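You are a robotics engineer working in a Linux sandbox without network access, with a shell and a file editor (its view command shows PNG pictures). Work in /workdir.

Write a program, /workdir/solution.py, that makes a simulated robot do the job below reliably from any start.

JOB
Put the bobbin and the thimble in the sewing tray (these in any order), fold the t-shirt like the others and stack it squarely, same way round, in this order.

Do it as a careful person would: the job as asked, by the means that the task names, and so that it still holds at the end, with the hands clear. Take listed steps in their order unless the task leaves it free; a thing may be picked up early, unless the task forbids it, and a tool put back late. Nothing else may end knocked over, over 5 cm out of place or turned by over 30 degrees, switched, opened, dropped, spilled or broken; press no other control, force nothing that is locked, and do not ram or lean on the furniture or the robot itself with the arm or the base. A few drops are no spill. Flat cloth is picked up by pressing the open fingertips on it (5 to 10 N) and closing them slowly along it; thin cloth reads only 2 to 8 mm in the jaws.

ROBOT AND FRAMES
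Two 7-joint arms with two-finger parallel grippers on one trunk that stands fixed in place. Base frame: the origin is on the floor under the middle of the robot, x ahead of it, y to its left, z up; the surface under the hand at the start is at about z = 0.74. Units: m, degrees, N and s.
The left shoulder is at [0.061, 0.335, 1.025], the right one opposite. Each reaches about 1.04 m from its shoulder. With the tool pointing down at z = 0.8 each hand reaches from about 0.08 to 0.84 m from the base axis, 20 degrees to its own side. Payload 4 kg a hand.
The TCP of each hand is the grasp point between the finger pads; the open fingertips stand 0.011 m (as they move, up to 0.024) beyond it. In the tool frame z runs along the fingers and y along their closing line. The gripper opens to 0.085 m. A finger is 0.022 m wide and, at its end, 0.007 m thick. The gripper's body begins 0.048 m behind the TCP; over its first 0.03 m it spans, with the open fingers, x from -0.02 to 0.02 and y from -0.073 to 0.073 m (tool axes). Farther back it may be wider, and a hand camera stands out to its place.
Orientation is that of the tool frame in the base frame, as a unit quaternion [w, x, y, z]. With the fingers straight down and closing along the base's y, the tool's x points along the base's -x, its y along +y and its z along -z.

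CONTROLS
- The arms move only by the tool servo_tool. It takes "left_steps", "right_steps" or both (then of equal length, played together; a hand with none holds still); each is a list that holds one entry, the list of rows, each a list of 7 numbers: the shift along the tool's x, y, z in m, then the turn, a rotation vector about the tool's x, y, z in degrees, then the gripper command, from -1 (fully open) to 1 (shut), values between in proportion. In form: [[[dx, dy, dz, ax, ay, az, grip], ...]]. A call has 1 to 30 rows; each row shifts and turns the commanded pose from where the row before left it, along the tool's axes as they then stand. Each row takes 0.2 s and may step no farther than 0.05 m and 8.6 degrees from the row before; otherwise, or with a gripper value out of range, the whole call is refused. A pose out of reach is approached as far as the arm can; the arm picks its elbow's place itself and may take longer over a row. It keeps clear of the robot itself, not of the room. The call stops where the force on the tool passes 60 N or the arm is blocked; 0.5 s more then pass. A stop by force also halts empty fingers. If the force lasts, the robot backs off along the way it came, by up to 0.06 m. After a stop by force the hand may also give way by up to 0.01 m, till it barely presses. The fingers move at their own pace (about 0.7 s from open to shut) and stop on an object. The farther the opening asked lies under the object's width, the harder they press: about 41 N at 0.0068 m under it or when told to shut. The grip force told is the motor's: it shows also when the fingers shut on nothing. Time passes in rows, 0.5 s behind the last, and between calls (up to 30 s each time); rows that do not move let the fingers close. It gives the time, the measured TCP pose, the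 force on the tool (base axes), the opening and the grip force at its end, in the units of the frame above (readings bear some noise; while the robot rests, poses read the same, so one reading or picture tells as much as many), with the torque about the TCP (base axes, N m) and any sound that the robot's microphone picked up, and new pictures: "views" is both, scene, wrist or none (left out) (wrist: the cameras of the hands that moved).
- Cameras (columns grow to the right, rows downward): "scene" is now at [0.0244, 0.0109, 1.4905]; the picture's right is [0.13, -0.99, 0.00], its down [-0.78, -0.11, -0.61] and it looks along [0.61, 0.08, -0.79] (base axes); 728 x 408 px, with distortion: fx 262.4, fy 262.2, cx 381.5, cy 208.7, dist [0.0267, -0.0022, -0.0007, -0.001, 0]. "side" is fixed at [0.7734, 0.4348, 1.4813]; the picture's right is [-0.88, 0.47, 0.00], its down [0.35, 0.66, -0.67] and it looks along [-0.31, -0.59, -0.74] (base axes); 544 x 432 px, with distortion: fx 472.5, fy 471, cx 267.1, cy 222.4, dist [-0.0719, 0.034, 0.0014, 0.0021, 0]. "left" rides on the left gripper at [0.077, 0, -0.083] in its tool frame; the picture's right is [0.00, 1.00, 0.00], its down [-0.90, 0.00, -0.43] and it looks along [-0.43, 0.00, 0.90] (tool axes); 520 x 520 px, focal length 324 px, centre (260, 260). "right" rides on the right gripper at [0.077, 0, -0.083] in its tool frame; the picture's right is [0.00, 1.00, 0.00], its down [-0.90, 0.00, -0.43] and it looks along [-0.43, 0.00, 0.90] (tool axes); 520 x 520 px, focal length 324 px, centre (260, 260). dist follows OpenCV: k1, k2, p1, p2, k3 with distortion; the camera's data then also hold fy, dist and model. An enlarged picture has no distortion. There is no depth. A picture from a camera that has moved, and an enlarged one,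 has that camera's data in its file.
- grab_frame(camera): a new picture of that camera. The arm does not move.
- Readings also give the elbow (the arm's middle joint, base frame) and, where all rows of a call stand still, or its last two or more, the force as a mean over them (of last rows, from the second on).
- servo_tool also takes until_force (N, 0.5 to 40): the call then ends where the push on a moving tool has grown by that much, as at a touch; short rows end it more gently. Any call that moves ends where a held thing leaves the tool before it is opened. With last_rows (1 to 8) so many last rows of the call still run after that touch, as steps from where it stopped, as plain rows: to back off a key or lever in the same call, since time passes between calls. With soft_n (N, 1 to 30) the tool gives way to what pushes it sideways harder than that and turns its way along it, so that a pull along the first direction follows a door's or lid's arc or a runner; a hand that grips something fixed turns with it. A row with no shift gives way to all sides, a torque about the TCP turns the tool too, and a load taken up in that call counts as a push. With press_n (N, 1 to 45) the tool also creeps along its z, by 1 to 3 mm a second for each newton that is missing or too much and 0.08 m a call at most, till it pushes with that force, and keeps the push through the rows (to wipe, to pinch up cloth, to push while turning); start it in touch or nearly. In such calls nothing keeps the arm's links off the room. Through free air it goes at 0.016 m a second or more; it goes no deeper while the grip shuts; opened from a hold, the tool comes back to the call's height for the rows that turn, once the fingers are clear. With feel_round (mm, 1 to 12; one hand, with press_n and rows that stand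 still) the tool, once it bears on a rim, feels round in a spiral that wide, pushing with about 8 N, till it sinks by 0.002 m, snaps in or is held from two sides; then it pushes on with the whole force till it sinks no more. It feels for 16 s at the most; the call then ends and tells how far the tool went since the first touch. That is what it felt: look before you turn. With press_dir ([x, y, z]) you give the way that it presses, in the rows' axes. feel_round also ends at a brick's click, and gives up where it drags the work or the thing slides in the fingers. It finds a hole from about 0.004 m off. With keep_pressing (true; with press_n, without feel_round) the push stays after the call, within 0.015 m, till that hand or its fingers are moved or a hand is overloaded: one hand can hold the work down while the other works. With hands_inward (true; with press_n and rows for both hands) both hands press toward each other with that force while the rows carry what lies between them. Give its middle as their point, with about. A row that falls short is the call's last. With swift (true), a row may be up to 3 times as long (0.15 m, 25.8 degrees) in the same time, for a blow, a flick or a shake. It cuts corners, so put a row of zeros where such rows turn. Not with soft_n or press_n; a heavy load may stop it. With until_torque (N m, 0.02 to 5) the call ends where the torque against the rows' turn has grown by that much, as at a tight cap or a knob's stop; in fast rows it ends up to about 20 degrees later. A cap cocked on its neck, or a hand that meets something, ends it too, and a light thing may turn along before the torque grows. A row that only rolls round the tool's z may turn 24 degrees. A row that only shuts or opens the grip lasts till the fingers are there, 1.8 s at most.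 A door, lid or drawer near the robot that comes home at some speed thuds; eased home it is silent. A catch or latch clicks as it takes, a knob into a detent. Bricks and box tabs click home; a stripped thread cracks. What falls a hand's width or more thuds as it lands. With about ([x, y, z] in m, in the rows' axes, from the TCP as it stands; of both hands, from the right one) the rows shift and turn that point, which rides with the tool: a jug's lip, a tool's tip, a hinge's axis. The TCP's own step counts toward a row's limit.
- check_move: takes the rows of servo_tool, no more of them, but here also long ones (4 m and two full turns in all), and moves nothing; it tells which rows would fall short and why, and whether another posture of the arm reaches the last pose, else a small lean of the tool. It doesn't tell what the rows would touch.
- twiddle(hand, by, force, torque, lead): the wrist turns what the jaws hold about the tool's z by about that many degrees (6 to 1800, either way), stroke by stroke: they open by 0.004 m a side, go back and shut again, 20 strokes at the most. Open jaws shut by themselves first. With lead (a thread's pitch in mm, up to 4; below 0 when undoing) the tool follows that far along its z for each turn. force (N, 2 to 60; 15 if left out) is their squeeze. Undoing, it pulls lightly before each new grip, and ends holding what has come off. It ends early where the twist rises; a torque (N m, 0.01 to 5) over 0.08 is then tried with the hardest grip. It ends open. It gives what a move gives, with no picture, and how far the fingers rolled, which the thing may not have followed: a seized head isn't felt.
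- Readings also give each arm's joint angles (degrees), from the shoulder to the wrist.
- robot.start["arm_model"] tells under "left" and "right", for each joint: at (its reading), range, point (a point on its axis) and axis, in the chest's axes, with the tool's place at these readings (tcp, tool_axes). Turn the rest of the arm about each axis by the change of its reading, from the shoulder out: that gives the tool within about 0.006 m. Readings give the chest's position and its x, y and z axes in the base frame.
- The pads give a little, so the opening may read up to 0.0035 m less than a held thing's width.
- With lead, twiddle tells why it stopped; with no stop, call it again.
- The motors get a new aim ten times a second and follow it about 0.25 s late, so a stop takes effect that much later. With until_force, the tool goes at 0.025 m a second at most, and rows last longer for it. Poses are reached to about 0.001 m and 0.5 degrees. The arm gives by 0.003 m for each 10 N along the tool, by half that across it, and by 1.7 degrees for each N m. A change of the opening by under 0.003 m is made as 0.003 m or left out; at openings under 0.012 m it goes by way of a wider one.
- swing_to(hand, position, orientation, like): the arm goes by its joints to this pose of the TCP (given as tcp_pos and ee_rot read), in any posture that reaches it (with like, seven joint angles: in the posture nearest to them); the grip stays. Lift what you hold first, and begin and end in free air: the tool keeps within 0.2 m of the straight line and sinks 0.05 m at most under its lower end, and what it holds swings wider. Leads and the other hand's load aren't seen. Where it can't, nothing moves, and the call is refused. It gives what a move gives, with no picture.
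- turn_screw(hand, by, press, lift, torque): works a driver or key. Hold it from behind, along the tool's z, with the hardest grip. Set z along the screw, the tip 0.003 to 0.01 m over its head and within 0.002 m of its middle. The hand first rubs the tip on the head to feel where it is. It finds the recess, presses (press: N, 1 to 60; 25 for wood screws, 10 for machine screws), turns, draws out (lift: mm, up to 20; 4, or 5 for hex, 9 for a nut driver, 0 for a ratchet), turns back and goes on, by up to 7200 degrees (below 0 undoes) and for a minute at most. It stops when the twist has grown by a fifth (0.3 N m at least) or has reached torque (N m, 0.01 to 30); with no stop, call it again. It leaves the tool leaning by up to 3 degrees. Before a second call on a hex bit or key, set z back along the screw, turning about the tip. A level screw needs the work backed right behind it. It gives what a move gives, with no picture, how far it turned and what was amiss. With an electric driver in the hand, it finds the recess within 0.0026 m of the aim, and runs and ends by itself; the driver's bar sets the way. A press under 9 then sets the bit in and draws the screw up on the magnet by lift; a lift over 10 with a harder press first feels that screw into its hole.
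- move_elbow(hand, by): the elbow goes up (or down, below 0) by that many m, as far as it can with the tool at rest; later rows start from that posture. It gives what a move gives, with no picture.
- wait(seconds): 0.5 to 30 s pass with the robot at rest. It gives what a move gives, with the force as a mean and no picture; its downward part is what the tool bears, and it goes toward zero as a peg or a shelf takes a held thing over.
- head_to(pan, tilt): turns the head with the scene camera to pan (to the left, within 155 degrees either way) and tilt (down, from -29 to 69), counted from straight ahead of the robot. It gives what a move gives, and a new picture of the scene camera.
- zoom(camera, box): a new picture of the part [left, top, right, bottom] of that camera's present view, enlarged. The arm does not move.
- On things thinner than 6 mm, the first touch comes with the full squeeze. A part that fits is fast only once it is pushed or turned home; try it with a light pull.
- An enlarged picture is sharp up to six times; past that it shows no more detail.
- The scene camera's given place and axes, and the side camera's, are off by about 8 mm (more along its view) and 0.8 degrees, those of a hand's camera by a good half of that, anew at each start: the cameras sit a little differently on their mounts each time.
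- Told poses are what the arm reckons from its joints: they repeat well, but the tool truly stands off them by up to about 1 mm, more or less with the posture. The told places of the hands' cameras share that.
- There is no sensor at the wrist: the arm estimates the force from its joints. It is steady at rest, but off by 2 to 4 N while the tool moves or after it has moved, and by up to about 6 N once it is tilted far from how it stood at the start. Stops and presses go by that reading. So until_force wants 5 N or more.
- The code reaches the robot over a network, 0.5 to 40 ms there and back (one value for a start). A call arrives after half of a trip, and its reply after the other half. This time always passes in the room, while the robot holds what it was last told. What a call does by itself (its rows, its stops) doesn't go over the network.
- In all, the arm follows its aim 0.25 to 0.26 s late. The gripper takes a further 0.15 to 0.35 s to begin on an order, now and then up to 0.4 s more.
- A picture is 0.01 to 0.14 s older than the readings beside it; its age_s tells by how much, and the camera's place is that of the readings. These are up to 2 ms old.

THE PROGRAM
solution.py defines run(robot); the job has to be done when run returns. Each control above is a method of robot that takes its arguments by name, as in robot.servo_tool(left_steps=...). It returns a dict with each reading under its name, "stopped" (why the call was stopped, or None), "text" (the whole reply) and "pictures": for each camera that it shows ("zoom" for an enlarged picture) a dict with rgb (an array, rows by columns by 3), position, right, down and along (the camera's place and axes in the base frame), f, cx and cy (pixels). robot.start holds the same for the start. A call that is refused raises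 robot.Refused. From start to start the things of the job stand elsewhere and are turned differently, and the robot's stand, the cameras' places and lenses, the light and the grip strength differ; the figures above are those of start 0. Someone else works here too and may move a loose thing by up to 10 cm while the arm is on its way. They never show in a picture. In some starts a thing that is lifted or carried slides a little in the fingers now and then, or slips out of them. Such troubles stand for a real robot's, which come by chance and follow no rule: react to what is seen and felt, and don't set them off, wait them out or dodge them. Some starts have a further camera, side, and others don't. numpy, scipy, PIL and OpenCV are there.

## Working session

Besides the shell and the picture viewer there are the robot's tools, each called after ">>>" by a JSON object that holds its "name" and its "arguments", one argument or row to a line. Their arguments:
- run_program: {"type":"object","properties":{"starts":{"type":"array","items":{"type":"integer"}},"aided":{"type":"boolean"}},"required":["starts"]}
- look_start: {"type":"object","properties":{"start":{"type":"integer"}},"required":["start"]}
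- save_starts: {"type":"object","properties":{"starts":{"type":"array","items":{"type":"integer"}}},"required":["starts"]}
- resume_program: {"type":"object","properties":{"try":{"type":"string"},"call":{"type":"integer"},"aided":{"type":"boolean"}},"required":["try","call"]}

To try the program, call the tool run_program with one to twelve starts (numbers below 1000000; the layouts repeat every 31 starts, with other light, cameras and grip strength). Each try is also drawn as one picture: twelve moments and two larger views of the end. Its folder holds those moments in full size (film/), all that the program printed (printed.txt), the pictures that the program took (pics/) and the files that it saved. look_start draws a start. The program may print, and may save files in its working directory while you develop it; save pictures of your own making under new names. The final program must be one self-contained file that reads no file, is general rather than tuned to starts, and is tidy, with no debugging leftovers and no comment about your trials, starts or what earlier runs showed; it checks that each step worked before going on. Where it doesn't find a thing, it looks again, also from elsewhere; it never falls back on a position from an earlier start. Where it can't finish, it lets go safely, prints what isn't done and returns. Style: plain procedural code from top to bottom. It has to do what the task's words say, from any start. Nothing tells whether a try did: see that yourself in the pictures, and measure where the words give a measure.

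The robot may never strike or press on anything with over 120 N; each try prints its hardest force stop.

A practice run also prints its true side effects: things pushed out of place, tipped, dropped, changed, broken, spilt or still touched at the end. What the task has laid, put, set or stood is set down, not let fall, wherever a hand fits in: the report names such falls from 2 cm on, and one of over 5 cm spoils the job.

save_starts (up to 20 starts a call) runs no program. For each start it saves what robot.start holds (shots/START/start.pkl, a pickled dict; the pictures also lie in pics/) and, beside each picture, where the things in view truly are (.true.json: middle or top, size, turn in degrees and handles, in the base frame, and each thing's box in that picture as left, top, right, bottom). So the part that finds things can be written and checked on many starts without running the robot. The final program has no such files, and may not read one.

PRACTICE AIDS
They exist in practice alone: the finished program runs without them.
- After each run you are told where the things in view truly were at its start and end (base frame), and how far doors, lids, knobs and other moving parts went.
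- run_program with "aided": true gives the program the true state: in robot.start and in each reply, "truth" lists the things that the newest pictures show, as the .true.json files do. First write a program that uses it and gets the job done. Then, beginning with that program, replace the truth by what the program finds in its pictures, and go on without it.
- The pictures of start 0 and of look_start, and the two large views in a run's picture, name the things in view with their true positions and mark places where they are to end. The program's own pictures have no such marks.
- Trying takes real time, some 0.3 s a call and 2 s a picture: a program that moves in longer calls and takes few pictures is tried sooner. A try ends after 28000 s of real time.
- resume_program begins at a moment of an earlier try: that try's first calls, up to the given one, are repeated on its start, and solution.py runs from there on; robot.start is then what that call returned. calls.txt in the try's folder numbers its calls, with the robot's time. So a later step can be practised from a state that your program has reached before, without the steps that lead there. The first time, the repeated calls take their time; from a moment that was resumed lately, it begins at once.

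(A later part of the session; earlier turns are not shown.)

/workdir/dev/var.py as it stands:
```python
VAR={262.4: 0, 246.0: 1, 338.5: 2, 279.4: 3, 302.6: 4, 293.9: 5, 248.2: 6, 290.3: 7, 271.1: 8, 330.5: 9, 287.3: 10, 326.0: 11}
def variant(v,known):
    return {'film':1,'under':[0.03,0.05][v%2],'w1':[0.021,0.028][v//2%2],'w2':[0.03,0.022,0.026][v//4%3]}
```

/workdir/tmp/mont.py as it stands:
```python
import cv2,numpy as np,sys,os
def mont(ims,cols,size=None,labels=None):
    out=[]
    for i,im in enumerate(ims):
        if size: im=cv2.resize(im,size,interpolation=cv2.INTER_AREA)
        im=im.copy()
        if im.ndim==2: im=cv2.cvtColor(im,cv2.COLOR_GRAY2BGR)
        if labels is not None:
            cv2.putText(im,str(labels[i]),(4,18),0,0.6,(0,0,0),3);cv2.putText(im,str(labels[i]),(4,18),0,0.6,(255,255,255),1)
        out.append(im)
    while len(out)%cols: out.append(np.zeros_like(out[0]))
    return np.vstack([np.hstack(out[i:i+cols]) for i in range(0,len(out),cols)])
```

```bash
cd /workdir; cat src/b_sight.py src/c_scene.py src/d_parts.py
```

```text
# ---------------------------------------------------------------- cameras

WOOD = np.array([0.35, 0.24])        # the table's yellow and red tint, to which each camera is balanced


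def view_of(reply, camera):
    """A picture with its camera's data, two tints of each pixel and a mask of what the robot leaves in sight."""
    shot = reply["pictures"][camera]
    logs = np.log(cv2.GaussianBlur(shot["rgb"].astype(np.float32), (0, 0), 0.8) + 8)
    tints = np.stack([logs[..., 1] - logs[..., 2], logs[..., 0] - logs[..., 1]], -1)
    view = {"camera": camera, "rgb": shot["rgb"], "position": np.array(shot["position"], float),
            "axes": np.array([shot["right"], shot["down"], shot["along"]], float).T,
            "lens": np.array([[shot["f"], 0, shot["cx"]], [0, shot.get("fy", shot["f"]), shot["cy"]], [0, 0, 1]], float),
            "dist": np.array(shot.get("dist", np.zeros(5)), float), "bright": logs[..., 1].copy()}
    clear = np.ones(logs.shape[:2], np.uint8)
    if camera in HANDS:
        clear[305:, :150] = clear[305:, 360:] = clear[475:] = 0
    for hand in set(HANDS) - {camera}:
        joints = np.array(reply[hand + "_joint angles"], float)
        middles = np.vstack([balls(hand, joints), chain(hand, joints)[0][:2]])
        depths = (middles - view["position"]) @ view["axes"][:, 2]
        for pixel, depth, radius in zip(project(view, middles), depths, np.r_[np.maximum(RADII, 0.04), 0.06, 0.06]):
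            if depth > 0.08:
                cv2.circle(clear, tuple(int(p) for p in pixel), int(shot["f"] * (radius + 0.012) / depth), 0, -1)
    woody = tints[(clear > 0) & (abs(tints - WOOD) < [0.24, 0.2]).all(-1) & (tints.sum(-1) > 0.33)]
    casts = state["casts"].setdefault(camera, [])
    if len(woody) > 5000:
        casts.append(np.median(woody, 0) - WOOD)
    yellow, red = np.moveaxis(tints - (np.median(casts, 0) if casts else 0), -1, 0).astype(np.float32)
    warmth, bright = yellow + red, view["bright"]
    around = cv2.medianBlur((np.clip(warmth, 0, 1) * 255).astype(np.uint8), 41) / 255
    grey = warmth < np.where(around > 0.1, np.minimum(0.6 * around, 0.36), 0.36)
    glare = (logs[..., 0] > np.log(250)) & (logs[..., 2] < np.log(240)) & (yellow > 0.08) & (yellow < 0.57) & ~grey
    wood = glare | (abs(yellow - WOOD[0]) < 0.22) & (abs(red - WOOD[1]) < 0.17) & (warmth > 0.33)
    cloth = ndimage.binary_dilation(yellow > 0.72, iterations=5, mask=yellow > 0.58).astype(np.uint8)
    cloth = ndimage.binary_fill_holes(cv2.morphologyEx(cloth, cv2.MORPH_CLOSE, np.ones((7, 7))))
    lit = bright > np.median(bright[wood | cloth]) - 0.62
    kinds = {"cloth": cloth, "blue": (yellow < -0.35) & (red < 0), "pink": (red - yellow > 0.36) & (red > 0.2),
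             "metal": grey & lit & (yellow > -0.2) & (red < 0.22), "bare": wood & lit}
    low = (kinds["bare"] | cloth).astype(np.uint8)
    kinds["low"] = cv2.erode(cv2.morphologyEx(low, cv2.MORPH_CLOSE, np.ones((4, 4))), np.ones((7, 7)))
    for name, layer in {"yellow": yellow, "red": red, "bright": bright, **kinds}.items():
        view[name] = np.where(clear > 0, layer, np.nan).astype(np.float32)
    return view


def placement(view, mount=None):
    """The camera's place and axes, put right by what is known of its mount."""
    mount = state["mount"].get(view["camera"], np.zeros(6)) if mount is None else mount
    return view["position"] + view["axes"] @ mount[:3], view["axes"] @ turn(mount[3:])


def project(view, points):
    position, axes = placement(view)
    local = (np.asarray(points, float) - position) @ axes
    x, y = np.moveaxis(np.clip(local[..., :2] / np.maximum(local[..., 2:], 1e-3), -2.5, 2.5), -1, 0)
    k1, k2, p1, p2, k3 = view["dist"]
    r = x * x + y * y
    bent = np.stack([x * k + 2 * p1 * x * y + p2 * (r + 2 * x * x), y * k + p1 * (r + 2 * y * y) + 2 * p2 * x * y], -1)
    return bent * np.diag(view["lens"])[:2] + view["lens"][:2, 2]


def sight_lines(view, pixels):
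    """Unit directions through the pixels, in the camera's own axes."""
    flat = cv2.undistortPoints(np.asarray(pixels, float).reshape(-1, 1, 2), view["lens"], view["dist"])[:, 0]
    lines = np.c_[flat, np.ones(len(flat))]
    return lines / norm(lines)[:, None]


def on_level(view, pixels, height):
    """Where the sight lines through the pixels meet the level that far above the table."""
    position, axes = placement(view)
    lines = sight_lines(view, pixels) @ axes.T
    return (position + lines * ((TABLE_Z + height - position[2]) / np.minimum(lines[:, 2], -1e-3))[:, None])[:, :2]


def sample(view, layer, points):
    """One layer of the view at the pixels that show these points (rows, columns, 3); NaN where none does."""
    pixels = project(view, points).astype(np.float32)
    return cv2.remap(view[layer], pixels[..., 0], pixels[..., 1], cv2.INTER_LINEAR, borderValue=np.nan)


def behind(view, points, height, level):
    """Where the view's sight lines through the points at that height meet the other level."""
    eye = placement(view)[0]
    return eye[:2] + (points - eye[:2]) * (eye[2] - TABLE_Z - level) / (eye[2] - TABLE_Z - height)


def agreed(views, kind, points, unseen=0.0):
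    """How far all the views that show each point agree that it is of this kind, from 0 to 1."""
    return np.nan_to_num(np.fmin.reduce([sample(view, kind, points) for view in views]), nan=unseen)


def grid_round(centre, half, cell):
    steps = np.arange(-half, half + cell / 2, cell)
    return np.asarray(centre)[:2] + np.stack(np.meshgrid(steps, steps, indexing="ij"), -1)


def viewpoint(target, distance, yaw, slant):
    """The spot from which a hand's camera has the target in the part of its picture that the fingers leave free.
    The line of sight slants as a lean does."""
    lean = slant - 11 * heading(yaw)
    sight = np.array([-0.077, 0, 0.083 + TIP]) - distance * np.array([-0.19, 0, 0.98])
    return np.array([*(at_height(target, 0.0) + tool_axes(yaw, lean) @ sight), yaw, *lean])


def look(robot, target, distance, yaw=None, slant=(0.0, 0.0), hand=None):
    """A list with a hand's picture of the target, as nearly as asked as is safe, or an empty one. The picture's
    columns run along the yaw."""
    hand = hand or state["eye"]
    other = HANDS[1 - HANDS.index(hand)]
    middle = middle_yaw(hand, target)
    yaws = [middle, middle + 60] if yaw is None else [middle + wrap(yaw - middle, 180), middle + wrap(yaw - middle + 90, 180) * 0.5]
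    options = []
    for yaw, size, way in [(yaws[0], 0, 0)] + list(itertools.product(yaws, (8, 16, 26, 38), range(0, 360, 45))):
        where = viewpoint(target, distance, yaw, np.asarray(slant) + size * heading(middle + 180 + way))
        joints = {hand: elbow_up(hand, where), other: state["rest"][other][1]}
        margin = safety({hand: where[None, None]}, joints)[0].min()
        options.append((size + 14 * (yaw != yaws[0]) + 10 * max(1.5 - margin, 0) + UNSAFE * (margin < 0), where, joints[hand]))
        if options[-1][0] == size < 20:
            break
    cost, where, joints = min(options, key=lambda option: option[0])
    if cost >= UNSAFE:
        return []
    travel(robot, {hand: (where, joints)})
    return [view_of(hold_still(robot, {hand: 0.085}, views="wrist"), hand)]


def calibrate(views):
    """Finds how the cameras truly sit on their mounts, so that the sight lines to the same marks meet."""
    sift, marks = cv2.SIFT_create(1500, contrastThreshold=0.012), []
    for view in views:
        grey = cv2.cvtColor(view["rgb"], cv2.COLOR_RGB2GRAY)
        points, looks = sift.detectAndCompute(cv2.GaussianBlur(grey, (0, 0), 0.7), np.isfinite(view["bright"]).astype(np.uint8))
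        marks.append((sight_lines(view, np.array([p.pt for p in points]) - 0.25), looks))
    pairs = []
    for i in range(len(views)):
        for j in range(i):
            found = cv2.BFMatcher().knnMatch(marks[i][1], marks[j][1], k=2)
            a, b = np.array([(m.queryIdx, m.trainIdx) for m, n in found if m.distance < 0.8 * n.distance] + [(0, 0)]).T
            pairs.append([views[i], marks[i][0][a], views[j], marks[j][0][b]])
    cameras = sorted({view["camera"] for view in views})
    doubt = np.array([0.005] * 3 + [0.008] * 3)

    def meeting(mounts, one, a, two, b):
        mounts = dict(zip(cameras, mounts.reshape(-1, 6) * doubt))
        (p, first), (q, second) = placement(one, mounts[one["camera"]]), placement(two, mounts[two["camera"]])
        a, b = a @ first.T, b @ second.T
        across = np.cross(a, b)
        size = np.maximum(norm(across), 1e-6)
        return across @ (q - p) / size, p[2] + a[:, 2] * (np.cross(q - p, b) * across).sum(1) / size ** 2 - TABLE_Z

    mounts = np.zeros(6 * len(cameras))
    for limit in (0.02, 0.005, 0.002):
        kept = []
        for one, a, two, b in pairs:
            gap, height = meeting(mounts, one, a, two, b)
            good = (abs(gap) < limit) & (height > -0.005 - limit) & (height < 0.12)
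            kept.append((one, a[good], two, b[good]))
        mounts = least_squares(lambda m: np.concatenate([meeting(m, *pair)[0] * 4 / limit for pair in kept] + [m]),
                               mounts, loss="soft_l1").x
    state["mount"].update(zip(cameras, mounts.reshape(-1, 6) * doubt))


# ---------------------------------------------------------------- the table and what is on it

TRAY_HEIGHT = 0.028
PILE_HEIGHT = 0.04


def find_table(views):
    """Finds the table's direction, the walls that stand at its edges and its front edge."""
    grid = grid_round(state["middle"], 0.85, 0.004)
    points = at_height(grid, 0.0)
    edges, outward, warmths = [], [], []
    for view in views:
        warmth = np.clip(sample(view, "yellow", points) + sample(view, "red", points), 0.1, 0.62)
        slope = np.nan_to_num(-np.stack(np.gradient(cv2.GaussianBlur(warmth, (0, 0), 1.5)), -1))
        edge = (norm(slope) > 0.04) & (norm(grid - view["position"][:2]) < 2.2 * (view["position"][2] - TABLE_Z))
        edge &= norm(slope) > 0.85 * ndimage.maximum_filter(norm(slope), 3)
        edges.append(grid[edge])
        outward.append(bearing(slope[edge]))
        warmths.append(warmth)
    edges, outward = np.vstack(edges), np.concatenate(outward)
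    warm = cv2.erode(np.nan_to_num(np.fmin.reduce(warmths)), np.ones((7, 7))) > 0.48
    wood = max(blobs(warm & (norm(grid - state["middle"]) < 0.5), grid), key=len)[::5]

    known = {90 * round(wrap(bearing(-normal) - state["table"][0]) / 90): -offset for normal, offset in state["walls"]}

    def wall_toward(angle, side):
        """The longest straight border between wood and grey with no wood beyond it: its length and its offset."""
        offsets = edges[abs(wrap(outward - angle - side)) < 15] @ heading(angle + side)
        offsets = offsets[offsets > np.percentile(wood @ heading(angle + side), 98) - 0.01]
        if side in known or -side in known:
            offsets = offsets[abs(offsets - known.get(side, np.inf)) < 0.07]
        if len(offsets) < 20:
            return 0, 0.0, side
        counts = np.exp(-((offsets[::5, None] - offsets) / 0.007) ** 2).sum(1)
        return counts.max(), np.median(offsets[abs(offsets - offsets[::5][counts.argmax()]) < 0.01]), side

    fits = []
    for angle in state["table"][0] + np.arange(-4, 4, 0.2) if known else bearing(state["middle"]) + np.arange(-50, 50, 0.5):
        back, side = wall_toward(angle, 0), max(wall_toward(angle, -90), wall_toward(angle, 90))
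        fits.append((np.sqrt(back[0]) + np.sqrt(side[0]), angle, back, side))
    _, angle, *found = max(fits)
    walls = {side: offset - 0.025 for side, offset in known.items()} | {side: offset for length, offset, side in found if length > 25}
    if 0 not in walls:
        raise GiveUp("the table's far edge is not to be seen")
    state["walls"] = [(-heading(angle + side), -walls[side]) for side in sorted(walls, key=abs)]

    depths = -state["walls"][0][1] - np.arange(0.4, 0.9, 0.002)
    across = state["middle"] @ heading(angle + 90) + np.arange(-0.5, 0.5, 0.005)
    strip = depths[:, None, None] * heading(angle) + across[:, None] * heading(angle + 90)
    steps = []
    for view in views:
        colour = np.stack([sample(view, layer, at_height(strip, 0.0)) for layer in ("bright", "yellow", "red")], -1)
        step = np.minimum(norm((np.roll(colour, 3, 0) - np.roll(colour, -3, 0)) * [1, 2, 2]), 0.25)
        steps.append(step * np.roll(sample(view, "bare", at_height(strip, 0.0)), 4, 0))
    steps = np.where(on_table(strip, None) > 0, steps, np.nan)
    score = np.nansum(steps, (0, 2)) / (np.isfinite(steps).sum((0, 2)) + 40)
    state["table"] = angle, depths[5:-5][score[5:-5].argmax()]


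def blobs(mask, grid):
    """The pieces of a mask over a grid, each as its points."""
    labels, count = ndimage.label(mask)
    return [grid[box][labels[box] == i + 1] for i, box in enumerate(ndimage.find_objects(labels))]


def find_work(views):
    """The middle of the cloth on the table, roughly."""
    grid = grid_round((0.6, 0.0), 0.9, 0.005)
    cloth = cv2.erode(agreed(views, "cloth", at_height(grid, 0.02)), np.ones((7, 7))) > 0.5
    pieces = [piece for piece in blobs(cloth, grid) if len(piece) > 120]
    return np.vstack(pieces).mean(0) if pieces else None


def on_table(points, front=0.0):
    """How far inside the walls the points lie and, unless front is None, inside the front edge moved out by that."""
    gaps = [points @ normal - offset for normal, offset in state["walls"]]
    if front is not None:
        gaps.append(points @ heading(state["table"][0]) - state["table"][1] + front)
    return np.min(gaps, 0)


# A "box" is a rectangle on the table: its middle, the direction of its length, and its length and width.

def box_gap(points, box):
    """How far the points lie outside the box; below 0 inside it."""
    centre, angle, size = box
    beyond = abs((points - centre) @ np.array([heading(angle), heading(angle + 90)]).T) - np.asarray(size) / 2
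    return norm(np.maximum(beyond, 0)) + np.minimum(beyond.max(-1), 0)


def find_tray(views, near, within):
    """The box of the tray's rim, or None."""
    grid = grid_round(near, within, 0.002)
    blue = ndimage.binary_closing(agreed(views, "blue", at_height(grid, TRAY_HEIGHT)) > 0.5, iterations=2)
    pieces = [piece for piece in blobs(ndimage.binary_fill_holes(blue), grid) if 2000 < len(piece) < 5000]
    if not pieces:
        return None
    centre, size, angle = cv2.minAreaRect(min(pieces, key=lambda piece: norm(piece.mean(0) - near)).astype(np.float32))
    return np.array(centre), angle + 90 * (size[1] > size[0]), np.sort(size)[::-1]


def find_pile(views, near, within):
    """The box of the top shirt of the pile, lengthwise toward its collar, or None."""
    grid = grid_round(near, within, 0.002)
    prints = [piece.mean(0) for piece in blobs(agreed(views, "pink", at_height(grid, PILE_HEIGHT - 0.004)) > 0.5, grid) if len(piece) > 220]
    round_it = 0.05 * heading(np.arange(0, 360, 5.0))[None]
    prints = [place for place in prints if agreed(views, "cloth", at_height(place + round_it, PILE_HEIGHT - 0.004)).mean() > 0.8]
    if not prints:
        return None
    centre = flower = min(prints, key=lambda place: norm(place - near))
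    out, across = np.arange(0.06, 0.125, 0.001), np.arange(-0.06, 0.061, 0.003)

    def border(angle):
        """How sharply the cloth ends in that direction, and where."""
        strip = centre + out[:, None, None] * heading(angle) + across[:, None] * heading(angle + 90)
        share = agreed(views, "cloth", at_height(strip, PILE_HEIGHT - 0.01)).mean(1)
        drop = -np.gradient(ndimage.gaussian_filter1d(share, 2.0))
        return drop.max(), out[drop.argmax()]

    for _ in range(2):
        borders = np.array([border(angle) for angle in range(360)]).reshape(4, 90, 2)
        angle = int(ndimage.gaussian_filter1d(borders[..., 0].sum(0), 2.0, mode="wrap").argmax())
        reaches = borders[:, angle, 1]
        centre = centre + reaches @ heading(angle + np.arange(0, 360, 90)) / 2
    sizes = reaches + np.roll(reaches, 2)

    # The collar's seams show as fine lines on one side of the print.
    seams = np.zeros(4)
    for side, view in itertools.product(range(4), views):
        ring = flower + np.arange(0.039, 0.06, 0.001)[:, None, None] * heading(angle + 90 * side + np.arange(-25, 25, 1.0))
        shade = cv2.GaussianBlur(sample(view, "bright", at_height(ring, PILE_HEIGHT - 0.004)), (0, 0), 4, sigmaY=1)
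        seams[side] += np.nan_to_num(abs(np.diff(shade, 2, axis=0)).mean(), nan=0.002)
    side = int(seams.argmax())
    trace("pile", centre, angle + 90 * side, sizes, seams * 1000 / len(views), flower - centre)  #D
    return centre, wrap(angle + 90.0 * side), np.array([sizes[side], sizes[side - 1]])


def map_clutter(views):
    """Maps what else stands on the table: a thing can only be where no picture shows the table through it."""
    cell = 0.01
    grid = grid_round(state["middle"], 0.8, cell)
    solid, heights = (on_table(grid) > 0.025) & (box_gap(grid, state["tray"]) > 0.02) & (box_gap(grid, state["pile"]) > 0.02), np.zeros(grid.shape[:2])
    for level in np.arange(0.0, 0.32, cell):
        solid &= np.nan_to_num(np.fmax.reduce([sample(view, "low", at_height(grid, level)) for view in views])) < 0.5
        if level == 0:
            labels = ndimage.label(ndimage.binary_dilation(solid))[0]
            solid &= np.bincount(labels[solid], minlength=labels.max() + 1)[labels] > 30
        heights[solid] = level + cell
    state["heights"] = grid, heights
    mark_obstacles()


def mark_obstacles():
    """Turns the clutter, the tray and the pile into distances for the arms to keep."""
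    grid, heights = state["heights"]
    cell = grid[1, 0, 0] - grid[0, 0, 0]
    heights = np.maximum.reduce([heights, TRAY_HEIGHT * (box_gap(grid, state["tray"]) < 0), PILE_HEIGHT * (box_gap(grid, state["pile"]) < 0)])
    empty = np.arange(0.0, 0.6, cell) >= heights[..., None]
    distances = ndimage.distance_transform_edt(empty) - ndimage.distance_transform_edt(~empty) - np.where(empty, 0.3, -0.7)
    state["clutter"] = at_height(grid[0, 0], 0.0), cell, distances * cell
    state["floor"] = ndimage.distance_transform_edt(state["heights"][1] == 0) * cell - cell / 2


def clutter_gap(points):
    """How far the points on the table lie from the clutter."""
    corner, cell, _ = state["clutter"]
    return ndimage.map_coordinates(state["floor"], np.moveaxis((points - corner[:2]) / cell, -1, 0), order=1, mode="nearest")


def choose_rests():
    """Gives each hand a place to wait, near the robot and away from the work."""
    state["rest"] = {}
    for hand, side in zip(HANDS, (1, -1)):
        options = []
        for outward, height in itertools.product((20, 5, -10, -25, -40), (0.28, 0.34)):
            place = shoulder(hand) + 0.34 * heading(state["table"][0] + side * outward)
            where = spot(place, height, middle_yaw(hand, place))
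            joints = elbow_up(hand, where)
            options.append((min(safety({hand: where[None, None]}, {hand: joints})[0].min(), 1.5), where, joints))
        state["rest"][hand] = max(options, key=lambda option: option[0])[1:]


def see_again(robot, name):
    """Looks closely at the tray or the pile, and from farther off if it is not there, and notes its box. Gives the views."""
    centre, angle, _ = state[name]
    for distance in (0.3, 0.4, 0.5):
        views = []
        for side in (-1, 1):
            views += look(robot, centre, distance, None, 10 * side * heading(angle + 300 * distance))
        box = {"tray": find_tray, "pile": find_pile}[name](views, centre, distance) if views else None
        if box:
            state[name] = box
            return views
    raise GiveUp("the %s is not to be found" % name)


def survey(robot):
    """Looks the table over with all cameras. Finds its edges, the tray, the pile and the clutter; gives the views."""
    views = [view_of(robot.start, camera) for camera in ("scene",) + HANDS]
    for pan in (0, -35, 35, -70, 70, None):
        state["middle"] = find_work(views)
        if state["middle"] is not None:
            break
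        if pan is None:
            raise GiveUp("no shirts are to be seen")
        views.append(view_of(note(robot.head_to(pan=pan, tilt=50)), "scene"))
    find_table(views)
    choose_rests()
    middle, (angle, front) = state["middle"], state["table"]
    state["eye"] = eye = min(HANDS, key=lambda hand: norm(middle - shoulder(hand)))
    other = HANDS[1 - HANDS.index(eye)]
    ahead = heading(angle)
    roomy = max((heading(angle + 90), heading(angle - 90)), key=lambda way: on_table(middle + 0.5 * way))
    edge = middle - ahead * (middle @ ahead - front)
    far, views = [view for view in views if view["camera"] == "scene"], []
    for hand, depth, aside, distance, turned, slant in (
            (other, 0.2, 0.38, 0.42, 0, 0), (other, 0.52, 0.38, 0.44, 0, 20), (other, 0.27, 0.25, 0.38, 75, 0),
            (eye, 0.17, 0.0, 0.42, 0, 0), (eye, 0.52, 0.0, 0.44, 0, 20), (eye, 0.25, 0.17, 0.4, 80, 0), (eye, 0.28, -0.05, 0.34, -60, 5)):
        views += look(robot, edge + depth * ahead + aside * roomy, distance, angle + turned, slant * ahead, hand)
        if aside == 0 and depth < 0.2:
            far.append(view_of(robot.grab_frame(camera="scene") | {k: state["now"][k] for k in ("left_joint angles", "right_joint angles")}, "scene"))
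    calibrate(views)
    for name, finder in (("tray", find_tray), ("pile", find_pile)):
        state[name] = finder(views, middle, 0.7) or finder(far, middle, 0.7) or (middle, angle, None)
    views += see_again(robot, "pile")
    if not find_tray(views, middle, 0.7):
        views += see_again(robot, "tray")
    find_table(views)
    state["doubt"] = 0.005
    map_clutter(views + far)
    choose_rests()
    trace_survey(views + far)  #D
    return views


# ---------------------------------------------------------------- the bobbin and the thimble

# Each part's kind of pixel, the level at which its patch lies, its radius, and the fingertips' height for the grip.
PARTS = {"bobbin": ("pink", 0.026, 0.015, 0.009), "thimble": ("metal", 0.02, 0.01, 0.005)}


def find_part(views, name, near, within):
    """Where the part stands, or None."""
    kind, level, radius, _ = PARTS[name]
    cell = 0.001 if within < 0.2 else 0.002
    grid = grid_round(near, within, cell)
    off = norm(grid_round((0, 0), 0.03, cell))
    disc, ring = (off < 0.8 * radius).astype(np.float32), ((off > radius + 0.008) & (off < radius + 0.015)).astype(np.float32)
    scores, patches = [], []
    for view in views:
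        patch = sample(view, kind, at_height(grid, level))
        patch[on_table(behind(view, grid, level, 0.0)) < (0.002 if kind == "metal" else -0.03)] = np.nan
        seen = cv2.filter2D(np.isfinite(patch).astype(np.float32), -1, disc / disc.sum()) > 0.8
        patches.append(np.nan_to_num(patch))
        score = cv2.filter2D(patches[-1], -1, disc / disc.sum()) - 2 * cv2.filter2D(patches[-1], -1, ring / ring.sum())
        scores.append(np.where(seen, score, np.nan))
    score = np.nansum(scores, 0) / (np.isfinite(scores).sum(0) + 0.3)
    score[(on_table(grid, 0.03) < 0.03) | (clutter_gap(grid) < 0.03) | (box_gap(grid, state["pile"]) < 0)] = 0
    score -= 0.3 * np.maximum(norm(grid - state["middle"]) - 0.4, 0)
    trace("part", name, score.max(), grid[np.unravel_index(score.argmax(), score.shape)])  #D
    if score.max() < 0.2:
        return None
    place = grid[np.unravel_index(score.argmax(), score.shape)]
    for _ in range(3):
        weights = np.sum(patches, 0) * (norm(grid - place) < radius + 0.009)
        place = np.average(grid.reshape(-1, 2), 0, weights.ravel())
    return place


def search_part(robot, name, near):
    """Looks for the part at the given place and then all round it. Gives its place, or None, and the last views."""
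    depth, length = heading(state["table"][0]), heading(state["table"][0] + 90)
    for aside, distance in ((0 * depth, 0.3), (-0.12 * depth, 0.42), (0.2 * length, 0.42), (-0.2 * length, 0.42), (0.2 * depth, 0.42)):
        hand = min(HANDS, key=lambda h: norm(near + aside - shoulder(h)))
        views = look(robot, near + aside, distance, hand=hand)
        place = find_part(views, name, near + aside, 0.19 if distance < 0.4 else 0.35) if views else None
        if place is not None:
            break
    return place, views


def awkwardness(views, name, place):
    """For each yaw in steps of 15 degrees, how much is in the open fingers' way or points a corner at them."""
    kind, level, radius, _ = PARTS[name]
    yaws = np.arange(0, 180, 15)
    out = np.arange(radius + 0.012, 0.055, 0.003)
    feet = np.array([(a, b) for a in np.r_[out, -out] for b in np.arange(-0.014, 0.015, 0.004)])
    points = place + feet[:, :1] * heading(yaws + 90)[:, None] + feet[:, 1:] * heading(yaws)[:, None]
    busy = sum(agreed(views, other, at_height(points, 0.015)) for other in ("cloth", "blue", "pink", "metal"))
    corners = place + (radius + 0.002) * heading(yaws[:, None] + np.add.outer([0, 90, 180, 270], [-14, -7, 0, 7, 14]).ravel())
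    return dict(zip(yaws, 30 * busy.mean(1) + 30 * agreed(views, kind, at_height(corners, level - 0.006)).mean(1) ** 2))


def plan_part(name, place, slot, views):
    """A way that takes the part at its place and sets it down at the slot in the tray."""
    low = PARTS[name][3]
    costs, routes = awkwardness(views, name, place), []
    across = state["tray"][1]
    for hand in sorted(HANDS, key=lambda h: max(norm(place - shoulder(h)), norm(slot - shoulder(h)))):
        options = []
        for yaw in sorted(costs, key=lambda y: costs[y] + abs(wrap(y - middle_yaw(hand, place), 180)) / 90)[:2]:
            end = yaw + wrap(across - yaw, 180)
            upright = (8, 8, 3)
            options.append((costs[yaw], [
                key(place, 0.14, yaw, FIRM), key(place, 0.06, yaw, upright), key(place, low, yaw, upright),
                key(place, low + 0.04, yaw, upright), key(slot, low + 0.04, end, upright),
                key(slot, low + 0.002, end, upright), key(slot, 0.13, end, FIRM)]))
        routes.append(plan({hand: options}))
        if routes[-1][0] < 6:
            break
    return min(routes, key=lambda route: route[0])


def pick_and_place(robot, name, place, slot, views):
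    """One try at putting the part into the tray. Gives where to look for the part next."""
    radius = PARTS[name][2]
    spots = set_out(robot, plan_part(name, place, slot, views))
    (hand, way), = spots.items()
    state["grip"][hand] = grip_for(0.085)
    for _ in range(3):
        glide(robot, {hand: way[1:2]}, views="wrist")
        seen = find_part([view_of(state["now"], hand)], name, place, 0.04) if hand in state["now"]["pictures"] else None
        trace("hover", name, hand, place, seen)  #D
        if seen is None or norm(seen - place) > 0.02:
            glide(robot, {hand: way[:1]})
            return place
        shift, place = seen - place, seen
        way[:4, :2] += shift
        if norm(shift) < 0.005:
            break
    hold_still(robot, {hand: 2 * radius + 0.026})
    if not glide(robot, {hand: way[1:3]}, 0.02):
        hold_still(robot, {hand: 0})
    held = 1.4 * radius < opening(hand) < 2 * radius + 0.012
    trace("grip", name, opening(hand), held)  #D
    if held and not glide(robot, {hand: way[3:5]}, 0.03) and opening(hand) > radius:
        touch_down(robot, hand, way[5], 0.005, 6)
        trace("set", here(hand), state["now"]["stopped"])  #D
    place = here(hand)[:2]
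    hold_still(robot, {hand: 2 * radius + 0.016})
    glide(robot, {hand: [raised(here(hand), 0.11)]})
    return place


def put_parts_in_tray(robot, survey_views):
    """Puts both parts into the tray and sees that they are there. Gives the names of those that are not."""
    places = {name: find_part(survey_views, name, state["middle"], 0.6) for name in PARTS}
    left_out = []
    for name in PARTS:
        place, views = places[name], survey_views
        if place is None:
            place, views = search_part(robot, name, (state["middle"] + state["tray"][0]) / 2)
        for _ in range(8):
            if place is None or box_gap(place, state["tray"]) < -0.008:
                break
            centre, angle, size = state["tray"]
            slots = [centre + side * size[0] * 0.21 * heading(angle) for side in (1, -1)]
            inside = [p for other, p in places.items() if other != name and p is not None and box_gap(p, state["tray"]) < 0]
            slot = max(slots, key=lambda s: norm(s - inside[0]) if inside else -norm(s - place))
            place, views = search_part(robot, name, pick_and_place(robot, name, place, slot, views))
        places[name] = place
        if place is None or box_gap(place, state["tray"]) > -0.008:
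            left_out.append(name)
    return left_out
```

```bash
cd /workdir; ls runs | tail -5; cat tmp/s.sh; cat tmp/g.py; cat tmp/mkvar.py; ls runs/041* | head -30
```

```text
041_start5
041_start6
041_start7
041_start8
041_start9
for d in $(ls -d /workdir/runs/$1_start* | sort -t t -k3 -n); do echo "== ${d##*start} $(grep -m1 TUNE $d/log.txt | cut -d' ' -f3- | tr -d "' ")"; awk '$2=="pinch"{printf "%s%.1f ", substr($3,1,1), $(NF-1)*1000} $2=="route"{printf "[%s %.0f] ",$3,$4} $2=="scooped"{printf "sc%.1f ",$3*1000} $2=="STOP"||$2=="GIVEUP"||/Error/{printf "<%s> ", substr($0,1,100)} END{print ""}' $d/log.txt; grep -E "^[0-9]+ side-?1" $d/log.txt | sed -E 's/.*\[\[(.*)\]\].*/\1/; s/0\.//g; s/ +/ /g' | tr '\n' '|'; echo; done
import sys; sys.path.insert(0,'/workdir/tmp')
from mont import *
import glob,re
# g.py run starts patterns size cols
sz=int(sys.argv[4]);ims=[];lab=[];pats=sys.argv[3].split(',')
runs=sorted(glob.glob(f'/workdir/runs/{sys.argv[1]}_*'),key=lambda r:int(r.split('start')[-1]))
if sys.argv[2]!='all': runs=[f'/workdir/runs/{sys.argv[1]}_start{s}' for s in sys.argv[2].split(',')]
for r in runs:
  for p in pats:
    for q in p.split('|'):
      fs=sorted(glob.glob(f'{r}/{q.rstrip("^")}.jpg'),key=lambda f:int(([0]+re.findall(r'(\d+)\.jpg',f))[-1]))
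      if fs: break
    ims.append(cv2.resize(cv2.imread(fs[0 if q[-1]=='^' else -1]),(sz,sz),interpolation=cv2.INTER_AREA) if fs else np.zeros((sz,sz,3),np.uint8));lab.append(r.split('start')[-1] if p==pats[0] else '')
cv2.imwrite('/workdir/tmp/a.png',mont(ims,int(sys.argv[5]) if len(sys.argv)>5 else len(pats),None,lab))
import sys,pickle,re
st=[int(x) for x in sys.argv[1].split(',')];V={}
for i,s in enumerate(st):
    f=pickle.load(open(f'/workdir/shots/{s}/start.pkl','rb'))['pictures']['scene']['f'];assert f not in V;V[f]=i
t=re.sub(r"VAR=.*\n","",open('/workdir/dev/var.py').read());open('/workdir/dev/var.py','w').write('VAR=%r\n'%V+t)
runs/041_start0:
bundleH_4.jpg
bundleH_5.jpg
bundle_4.jpg
bundle_5.jpg
calls.txt
end.jpg
endH.jpg
film
film.png
heapH_1.jpg
heap_1.jpg
joints.txt
log.txt
map.jpg
mscene01.jpg
mscene02.jpg
mscene03.jpg
mscene04.jpg
mscene05.jpg
mscene06.jpg
mscene07.jpg
mside01.jpg
mside02.jpg
mside03.jpg
mside04.jpg
mside05.jpg
mside06.jpg
mside07.jpg
pics
```

```bash
cd /workdir; sh tmp/s.sh 041; python3 tmp/g.py 041 all 'heap_*^' 330 4
```

```text
== 0 {film:1,under:0.03,w1:0.021,w2:0.03}
[lay 6] l0.0 l1.9 r2.2 [side 10] l1.5 r1.9 [hem 4] l2.2 r3.3 [first 1025] [slide 0] [stack 4] sc5.2 
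-089 -091 -09 -089 -086 -085 -079] [ 114 12 125 124 181 202 143|-086 -087 -086 -083 -081 -079 -072] [ 084 09 091 084 081 081 078|
== 1 {film:1,under:0.05,w1:0.021,w2:0.03}
[lay 5] l0.0 l2.1 r2.3 [side 11] l2.1 r2.7 [first 20] [slide 2] [hem 13] l2.7 r4.4 [first 1061] [slide 0] [stack 7] sc4.4 
-083 -082 -08 -078 -078 -076 -073] [ 111 12 123 126 181 204 142|-062 -064 -068 -068 -07 -07 -067] [ 076 077 086 089 084 082 081|
== 2 {film:1,under:0.03,w1:0.028,w2:0.03}
[lay 8] l1.6 r2.3 [side 11] l3.1 r3.1 [first 12] [slide 1] <319 STOP stopped in row 3 (right hand): the held thing left the tool; the commanded pose is now the > [hem 6] l3.6 r4.4 [first 1062] [slide 0] [stack 3] sc6.8 
-089 -092 -095 -098 -099 -099 -095] [ 117 12 124 125 182 202 138|-081 -084 -087 -089 -089 -088 -084] [ 077 083 083 082 078 079 078|
== 3 {film:1,under:0.05,w1:0.028,w2:0.03}
[lay 6] l2.0 r2.4 [side 11] l2.4 r2.7 [first 54] [slide 1] <306 STOP stopped in row 3 (left hand): the held thing left the tool; the commanded pose is now the m> [hem 9] l3.2 r3.2 [first 1396] [slide 0] [stack 3] sc7.1 
-087 -091 -095 -098 -098 -098 -095] [ 117 12 123 125 183 203 138|-082 -085 -088 -09 -089 -088 -083] [ 077 083 084 082 078 078 076|
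== 4 {film:1,under:0.03,w1:0.021,w2:0.022}
[lay 6] l0.0 l2.9 r2.3 [side 12] l1.7 r1.7 [first 21] [slide 2] <321 STOP stopped in row 3 (right hand): the held thing left the tool; the commanded pose is now the > [hem 12] l2.3 r3.2 [first 1350] [slide 0] [stack 4] sc7.2 
-08 -079 -08 -076 -075 -073 -067] [ 109 119 124 127 182 205 14 |-077 -076 -077 -072 -07 -068 -061] [ 069 079 089 089 085 084 081|
== 5 {film:1,under:0.05,w1:0.021,w2:0.022}
[lay 7] l0.0 l2.0 r2.5 [side 16] l1.5 r2.5 [hem 7] l2.0 r3.2 [first 27] [slide 0] [stack 5] sc6.7 
-078 -077 -077 -076 -074 -074 -071] [ 111 119 125 126 181 205 142|-066 -066 -069 -069 -068 -068 -065] [ 08 091 096 088 084 084 077|
== 6 {film:1,under:0.03,w1:0.028,w2:0.022}
[lay 13] l0.8 l2.0 r2.3 [side 16] l2.0 r2.3 [hem 10] l0.0 l2.0 r3.5 [stack 4] sc6.6 <422 STOP stopped in row 2 (right hand): the held thing left the tool; the commanded pose is now the > 
-08 -079 -079 -079 -079 -077 -073] [ 11 119 124 128 181 204 144|-055 -059 -063 -064 -065 -064 -058] [ 084 089 092 089 086 086 082|
== 7 {film:1,under:0.05,w1:0.028,w2:0.022}
<116 STOP stopped in row 6 (left hand): the held thing left the tool; the commanded pose is now the m> [lay 1014] [lay 7] l0.0 l2.0 r2.4 [side 18] l2.4 r2.4 [hem 6] l2.8 r2.8 [first 22] [slide 0] <383 STOP stopped in row 3 (left hand): the held thing left the tool; the commanded pose is now the m> [stack 5] sc8.4 
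-079 -078 -079 -074 -076 -074 -069] [ 111 12 124 127 181 205 144|-067 -068 -071 -069 -067 -065 -058] [ 079 087 093 087 08 077 078|
== 8 {film:1,under:0.03,w1:0.021,w2:0.026}
[lay 20] l0.9 l2.0 r2.4 [side 18] l1.5 r2.0 [hem 10] l2.0 r5.9 [stack 3] sc4.8 
-08 -079 -078 -079 -078 -077 -073] [ 113 12 124 125 182 204 142|-072 -075 -076 -076 -075 -074 -07 ] [ 076 081 087 085 079 078 076|
== 9 {film:1,under:0.05,w1:0.021,w2:0.026}
[lay 8] l0.0 l2.0 r2.4 [side 11] l2.0 r2.0 [hem 8] l3.6 r5.6 [first 1054] [slide 0] [stack 4] sc4.4 
-078 -076 -077 -076 -075 -076 -072] [ 112 119 124 126 181 204 143|-073 -072 -074 -072 -071 -071 -065] [ 081 09 094 09 087 086 08 |
== 11 {film:1,under:0.03,w1:0.028,w2:0.026}
<98 STOP stopped in row 12 (left hand): the held thing left the tool; the commanded pose is now the m> [lay 4] l1.6 r2.4 [side 34] l2.9 r2.4 [hem 7] l3.2 r3.2 [first 13] [slide 0] [stack 4] sc6.4 
-091 -096 -098 -099 -099 -099 -094] [ 119 119 121 124 182 204 143|-085 -088 -09 -089 -088 -089 -084] [ 077 08 082 08 077 075 072|
== 12 {film:1,under:0.05,w1:0.028,w2:0.026}
[lay 6] l1.8 r2.4 <226 GIVEUP the shirt is not to be seen> 
```

View /workdir/tmp/a.png

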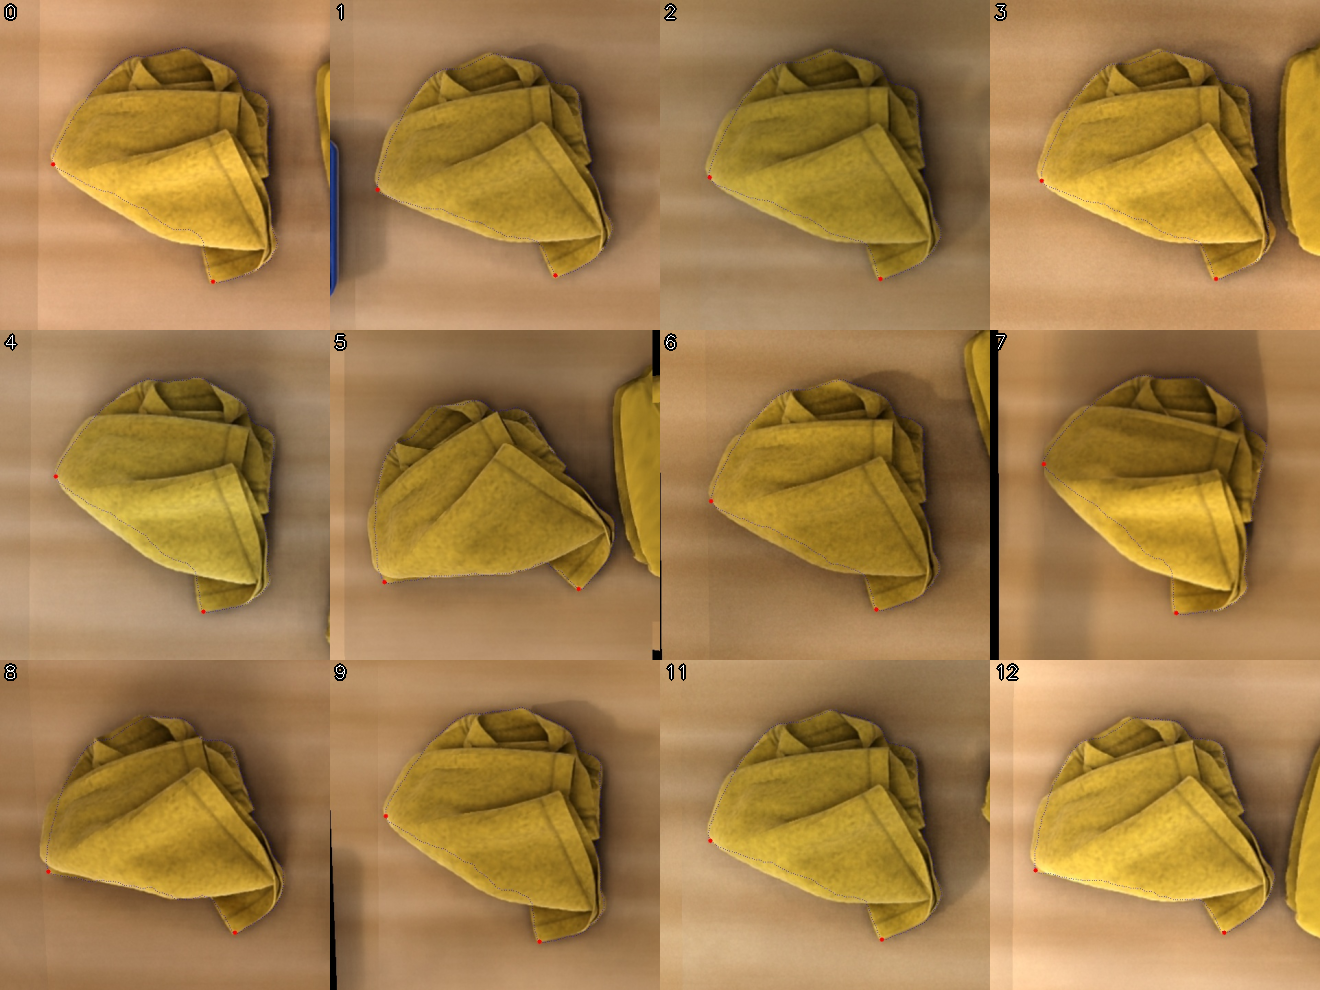

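```bash
cd /workdir; for r in 041 036; do for d in $(ls -d runs/${r}_start* | sort -t t -k3 -n); do echo "== $d"; grep -m1 -A0 " heap " $d/log.txt | cut -c1-150; grep -m2 "pinch left" $d/log.txt | head -$( [ "$(grep -m1 'pinch left' $d/log.txt | awk '{print ($(NF-1)<0.00135)}')" = 1 ] && echo 2 || echo 1); done; done | grep -v heap | cut -c1-120
```

```text
== runs/041_start0
156 pinch left [  0.733  -0.023   0.743 156.524   6.051  -3.015] 0 40.2
161 pinch left [  0.731  -0.026   0.743 156.772   6.549  -2.867] 0.0019 41
== runs/041_start1
160 pinch left [  0.566   0.045   0.742 -10.68    4.522  -0.883] 0 25.7
165 pinch left [  0.564   0.041   0.743 -10.565   4.658  -0.661] 0.0021 31.6
== runs/041_start2
178 pinch left [  0.54   -0.038   0.743 -17.492   2.423  -0.837] 0.0016 27.3
== runs/041_start3
166 pinch left [  0.476  -0.075   0.742 -14.364   0.327  -0.157] 0.002 31.9
== runs/041_start4
156 pinch left [  0.718  -0.079   0.744 153.907   8.722  -4.023] 0 29
160 pinch left [  0.716  -0.086   0.745 153.907   8.566  -4.693] 0.0029 36
== runs/041_start5
175 pinch left [ 0.519 -0.099  0.742 11.364  0.228  0.023] 0 27.2
180 pinch left [ 0.521 -0.106  0.743 10.783  0.396 -0.538] 0.002 33.5
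== runs/041_start6
168 pinch left [  0.717  -0.159   0.744 160.313  16.152  -5.839] 0.0008 38.2
173 pinch left [  0.715  -0.165   0.745 160.77   16.424  -6.401] 0.002 39.1
== runs/041_start7
187 pinch left [  0.615  -0.045   0.742 147.37    0.311  -0.569] 0 29.5
192 pinch left [  0.611  -0.047   0.743 147.842  -0.078   0.142] 0.002 36.4
== runs/041_start8
184 pinch left [ 0.73  -0.126  0.746 -3.826 16.989 -1.488] 0.0009 42
188 pinch left [ 0.728 -0.133  0.747 -3.942 17.432 -1.751] 0.002 41.4
== runs/041_start9
164 pinch left [  0.698   0.02    0.742 154.234  -0.37    0.437] 0 22.3
169 pinch left [  0.695   0.015   0.743 154.122  -0.635  -0.207] 0.002 27.7
== runs/041_start11
187 pinch left [  0.529  -0.018   0.742 -15.061   0.735  -0.56 ] 0.0016 38.5
== runs/041_start12
167 pinch left [  0.626  -0.133   0.743 174.378   2.709  -0.937] 0.0018 25.6
== runs/036_start24
168 pinch left [ 0.523 -0.08   0.742 -0.229  0.458 -0.23 ] 0.0017 39.1
== runs/036_start55
170 pinch left [ 0.522 -0.082  0.742 -2.406  0.107 -0.346] 0.0019 25.5
== runs/036_start86
170 pinch left [ 0.524 -0.083  0.741 -1.948  0.338 -0.35 ] 0.0015 32.3
== runs/036_start117
169 pinch left [ 0.523 -0.081  0.742 -1.719  0.339 -0.349] 0.0016 35.7
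== runs/036_start148
176 pinch left [ 0.523 -0.08   0.742 -2.062 -0.01  -0.573] 0.0017 32.1
== runs/036_start179
159 pinch left [  0.523  -0.082   0.742 177.708   0.225  -0.234] 0.0013 43.7
164 pinch left [  0.522  -0.085   0.743 177.594   0.115  -0.002] 0.0019 44.4
== runs/036_start210
177 pinch left [ 0.525 -0.081  0.742 -2.177  0.681 -0.357] 0.002 21.2
== runs/036_start241
171 pinch left [ 0.522 -0.081  0.742 -0.802  0.685 -0.349] 0.0015 40.3
== runs/036_start272
167 pinch left [ 0.525 -0.08   0.742 -4.357  0.674 -0.37 ] 0 25
172 pinch left [ 0.523 -0.084  0.743 -4.242  0.004  0.115] 0.0022 30.8
== runs/036_start303
170 pinch left [ 0.523 -0.082  0.742 -3.093  0.328 -0.582] 0.0015 36.6
== runs/036_start334
169 pinch left [ 0.524 -0.08   0.742 -1.719  0.566 -0.467] 0 32.8
174 pinch left [ 0.523 -0.082  0.742 -1.833 -0.346 -0.109] 0 31.9
== runs/036_start365
171 pinch left [ 0.523 -0.082  0.742 -3.551  0.218 -0.351] 0.0016 43
```

```bash
cd /workdir; python3 tmp/g.py 041 2,3,11,0,4,9 'side-1_*,side1_*' 330 4
```

```text
(no output)
```

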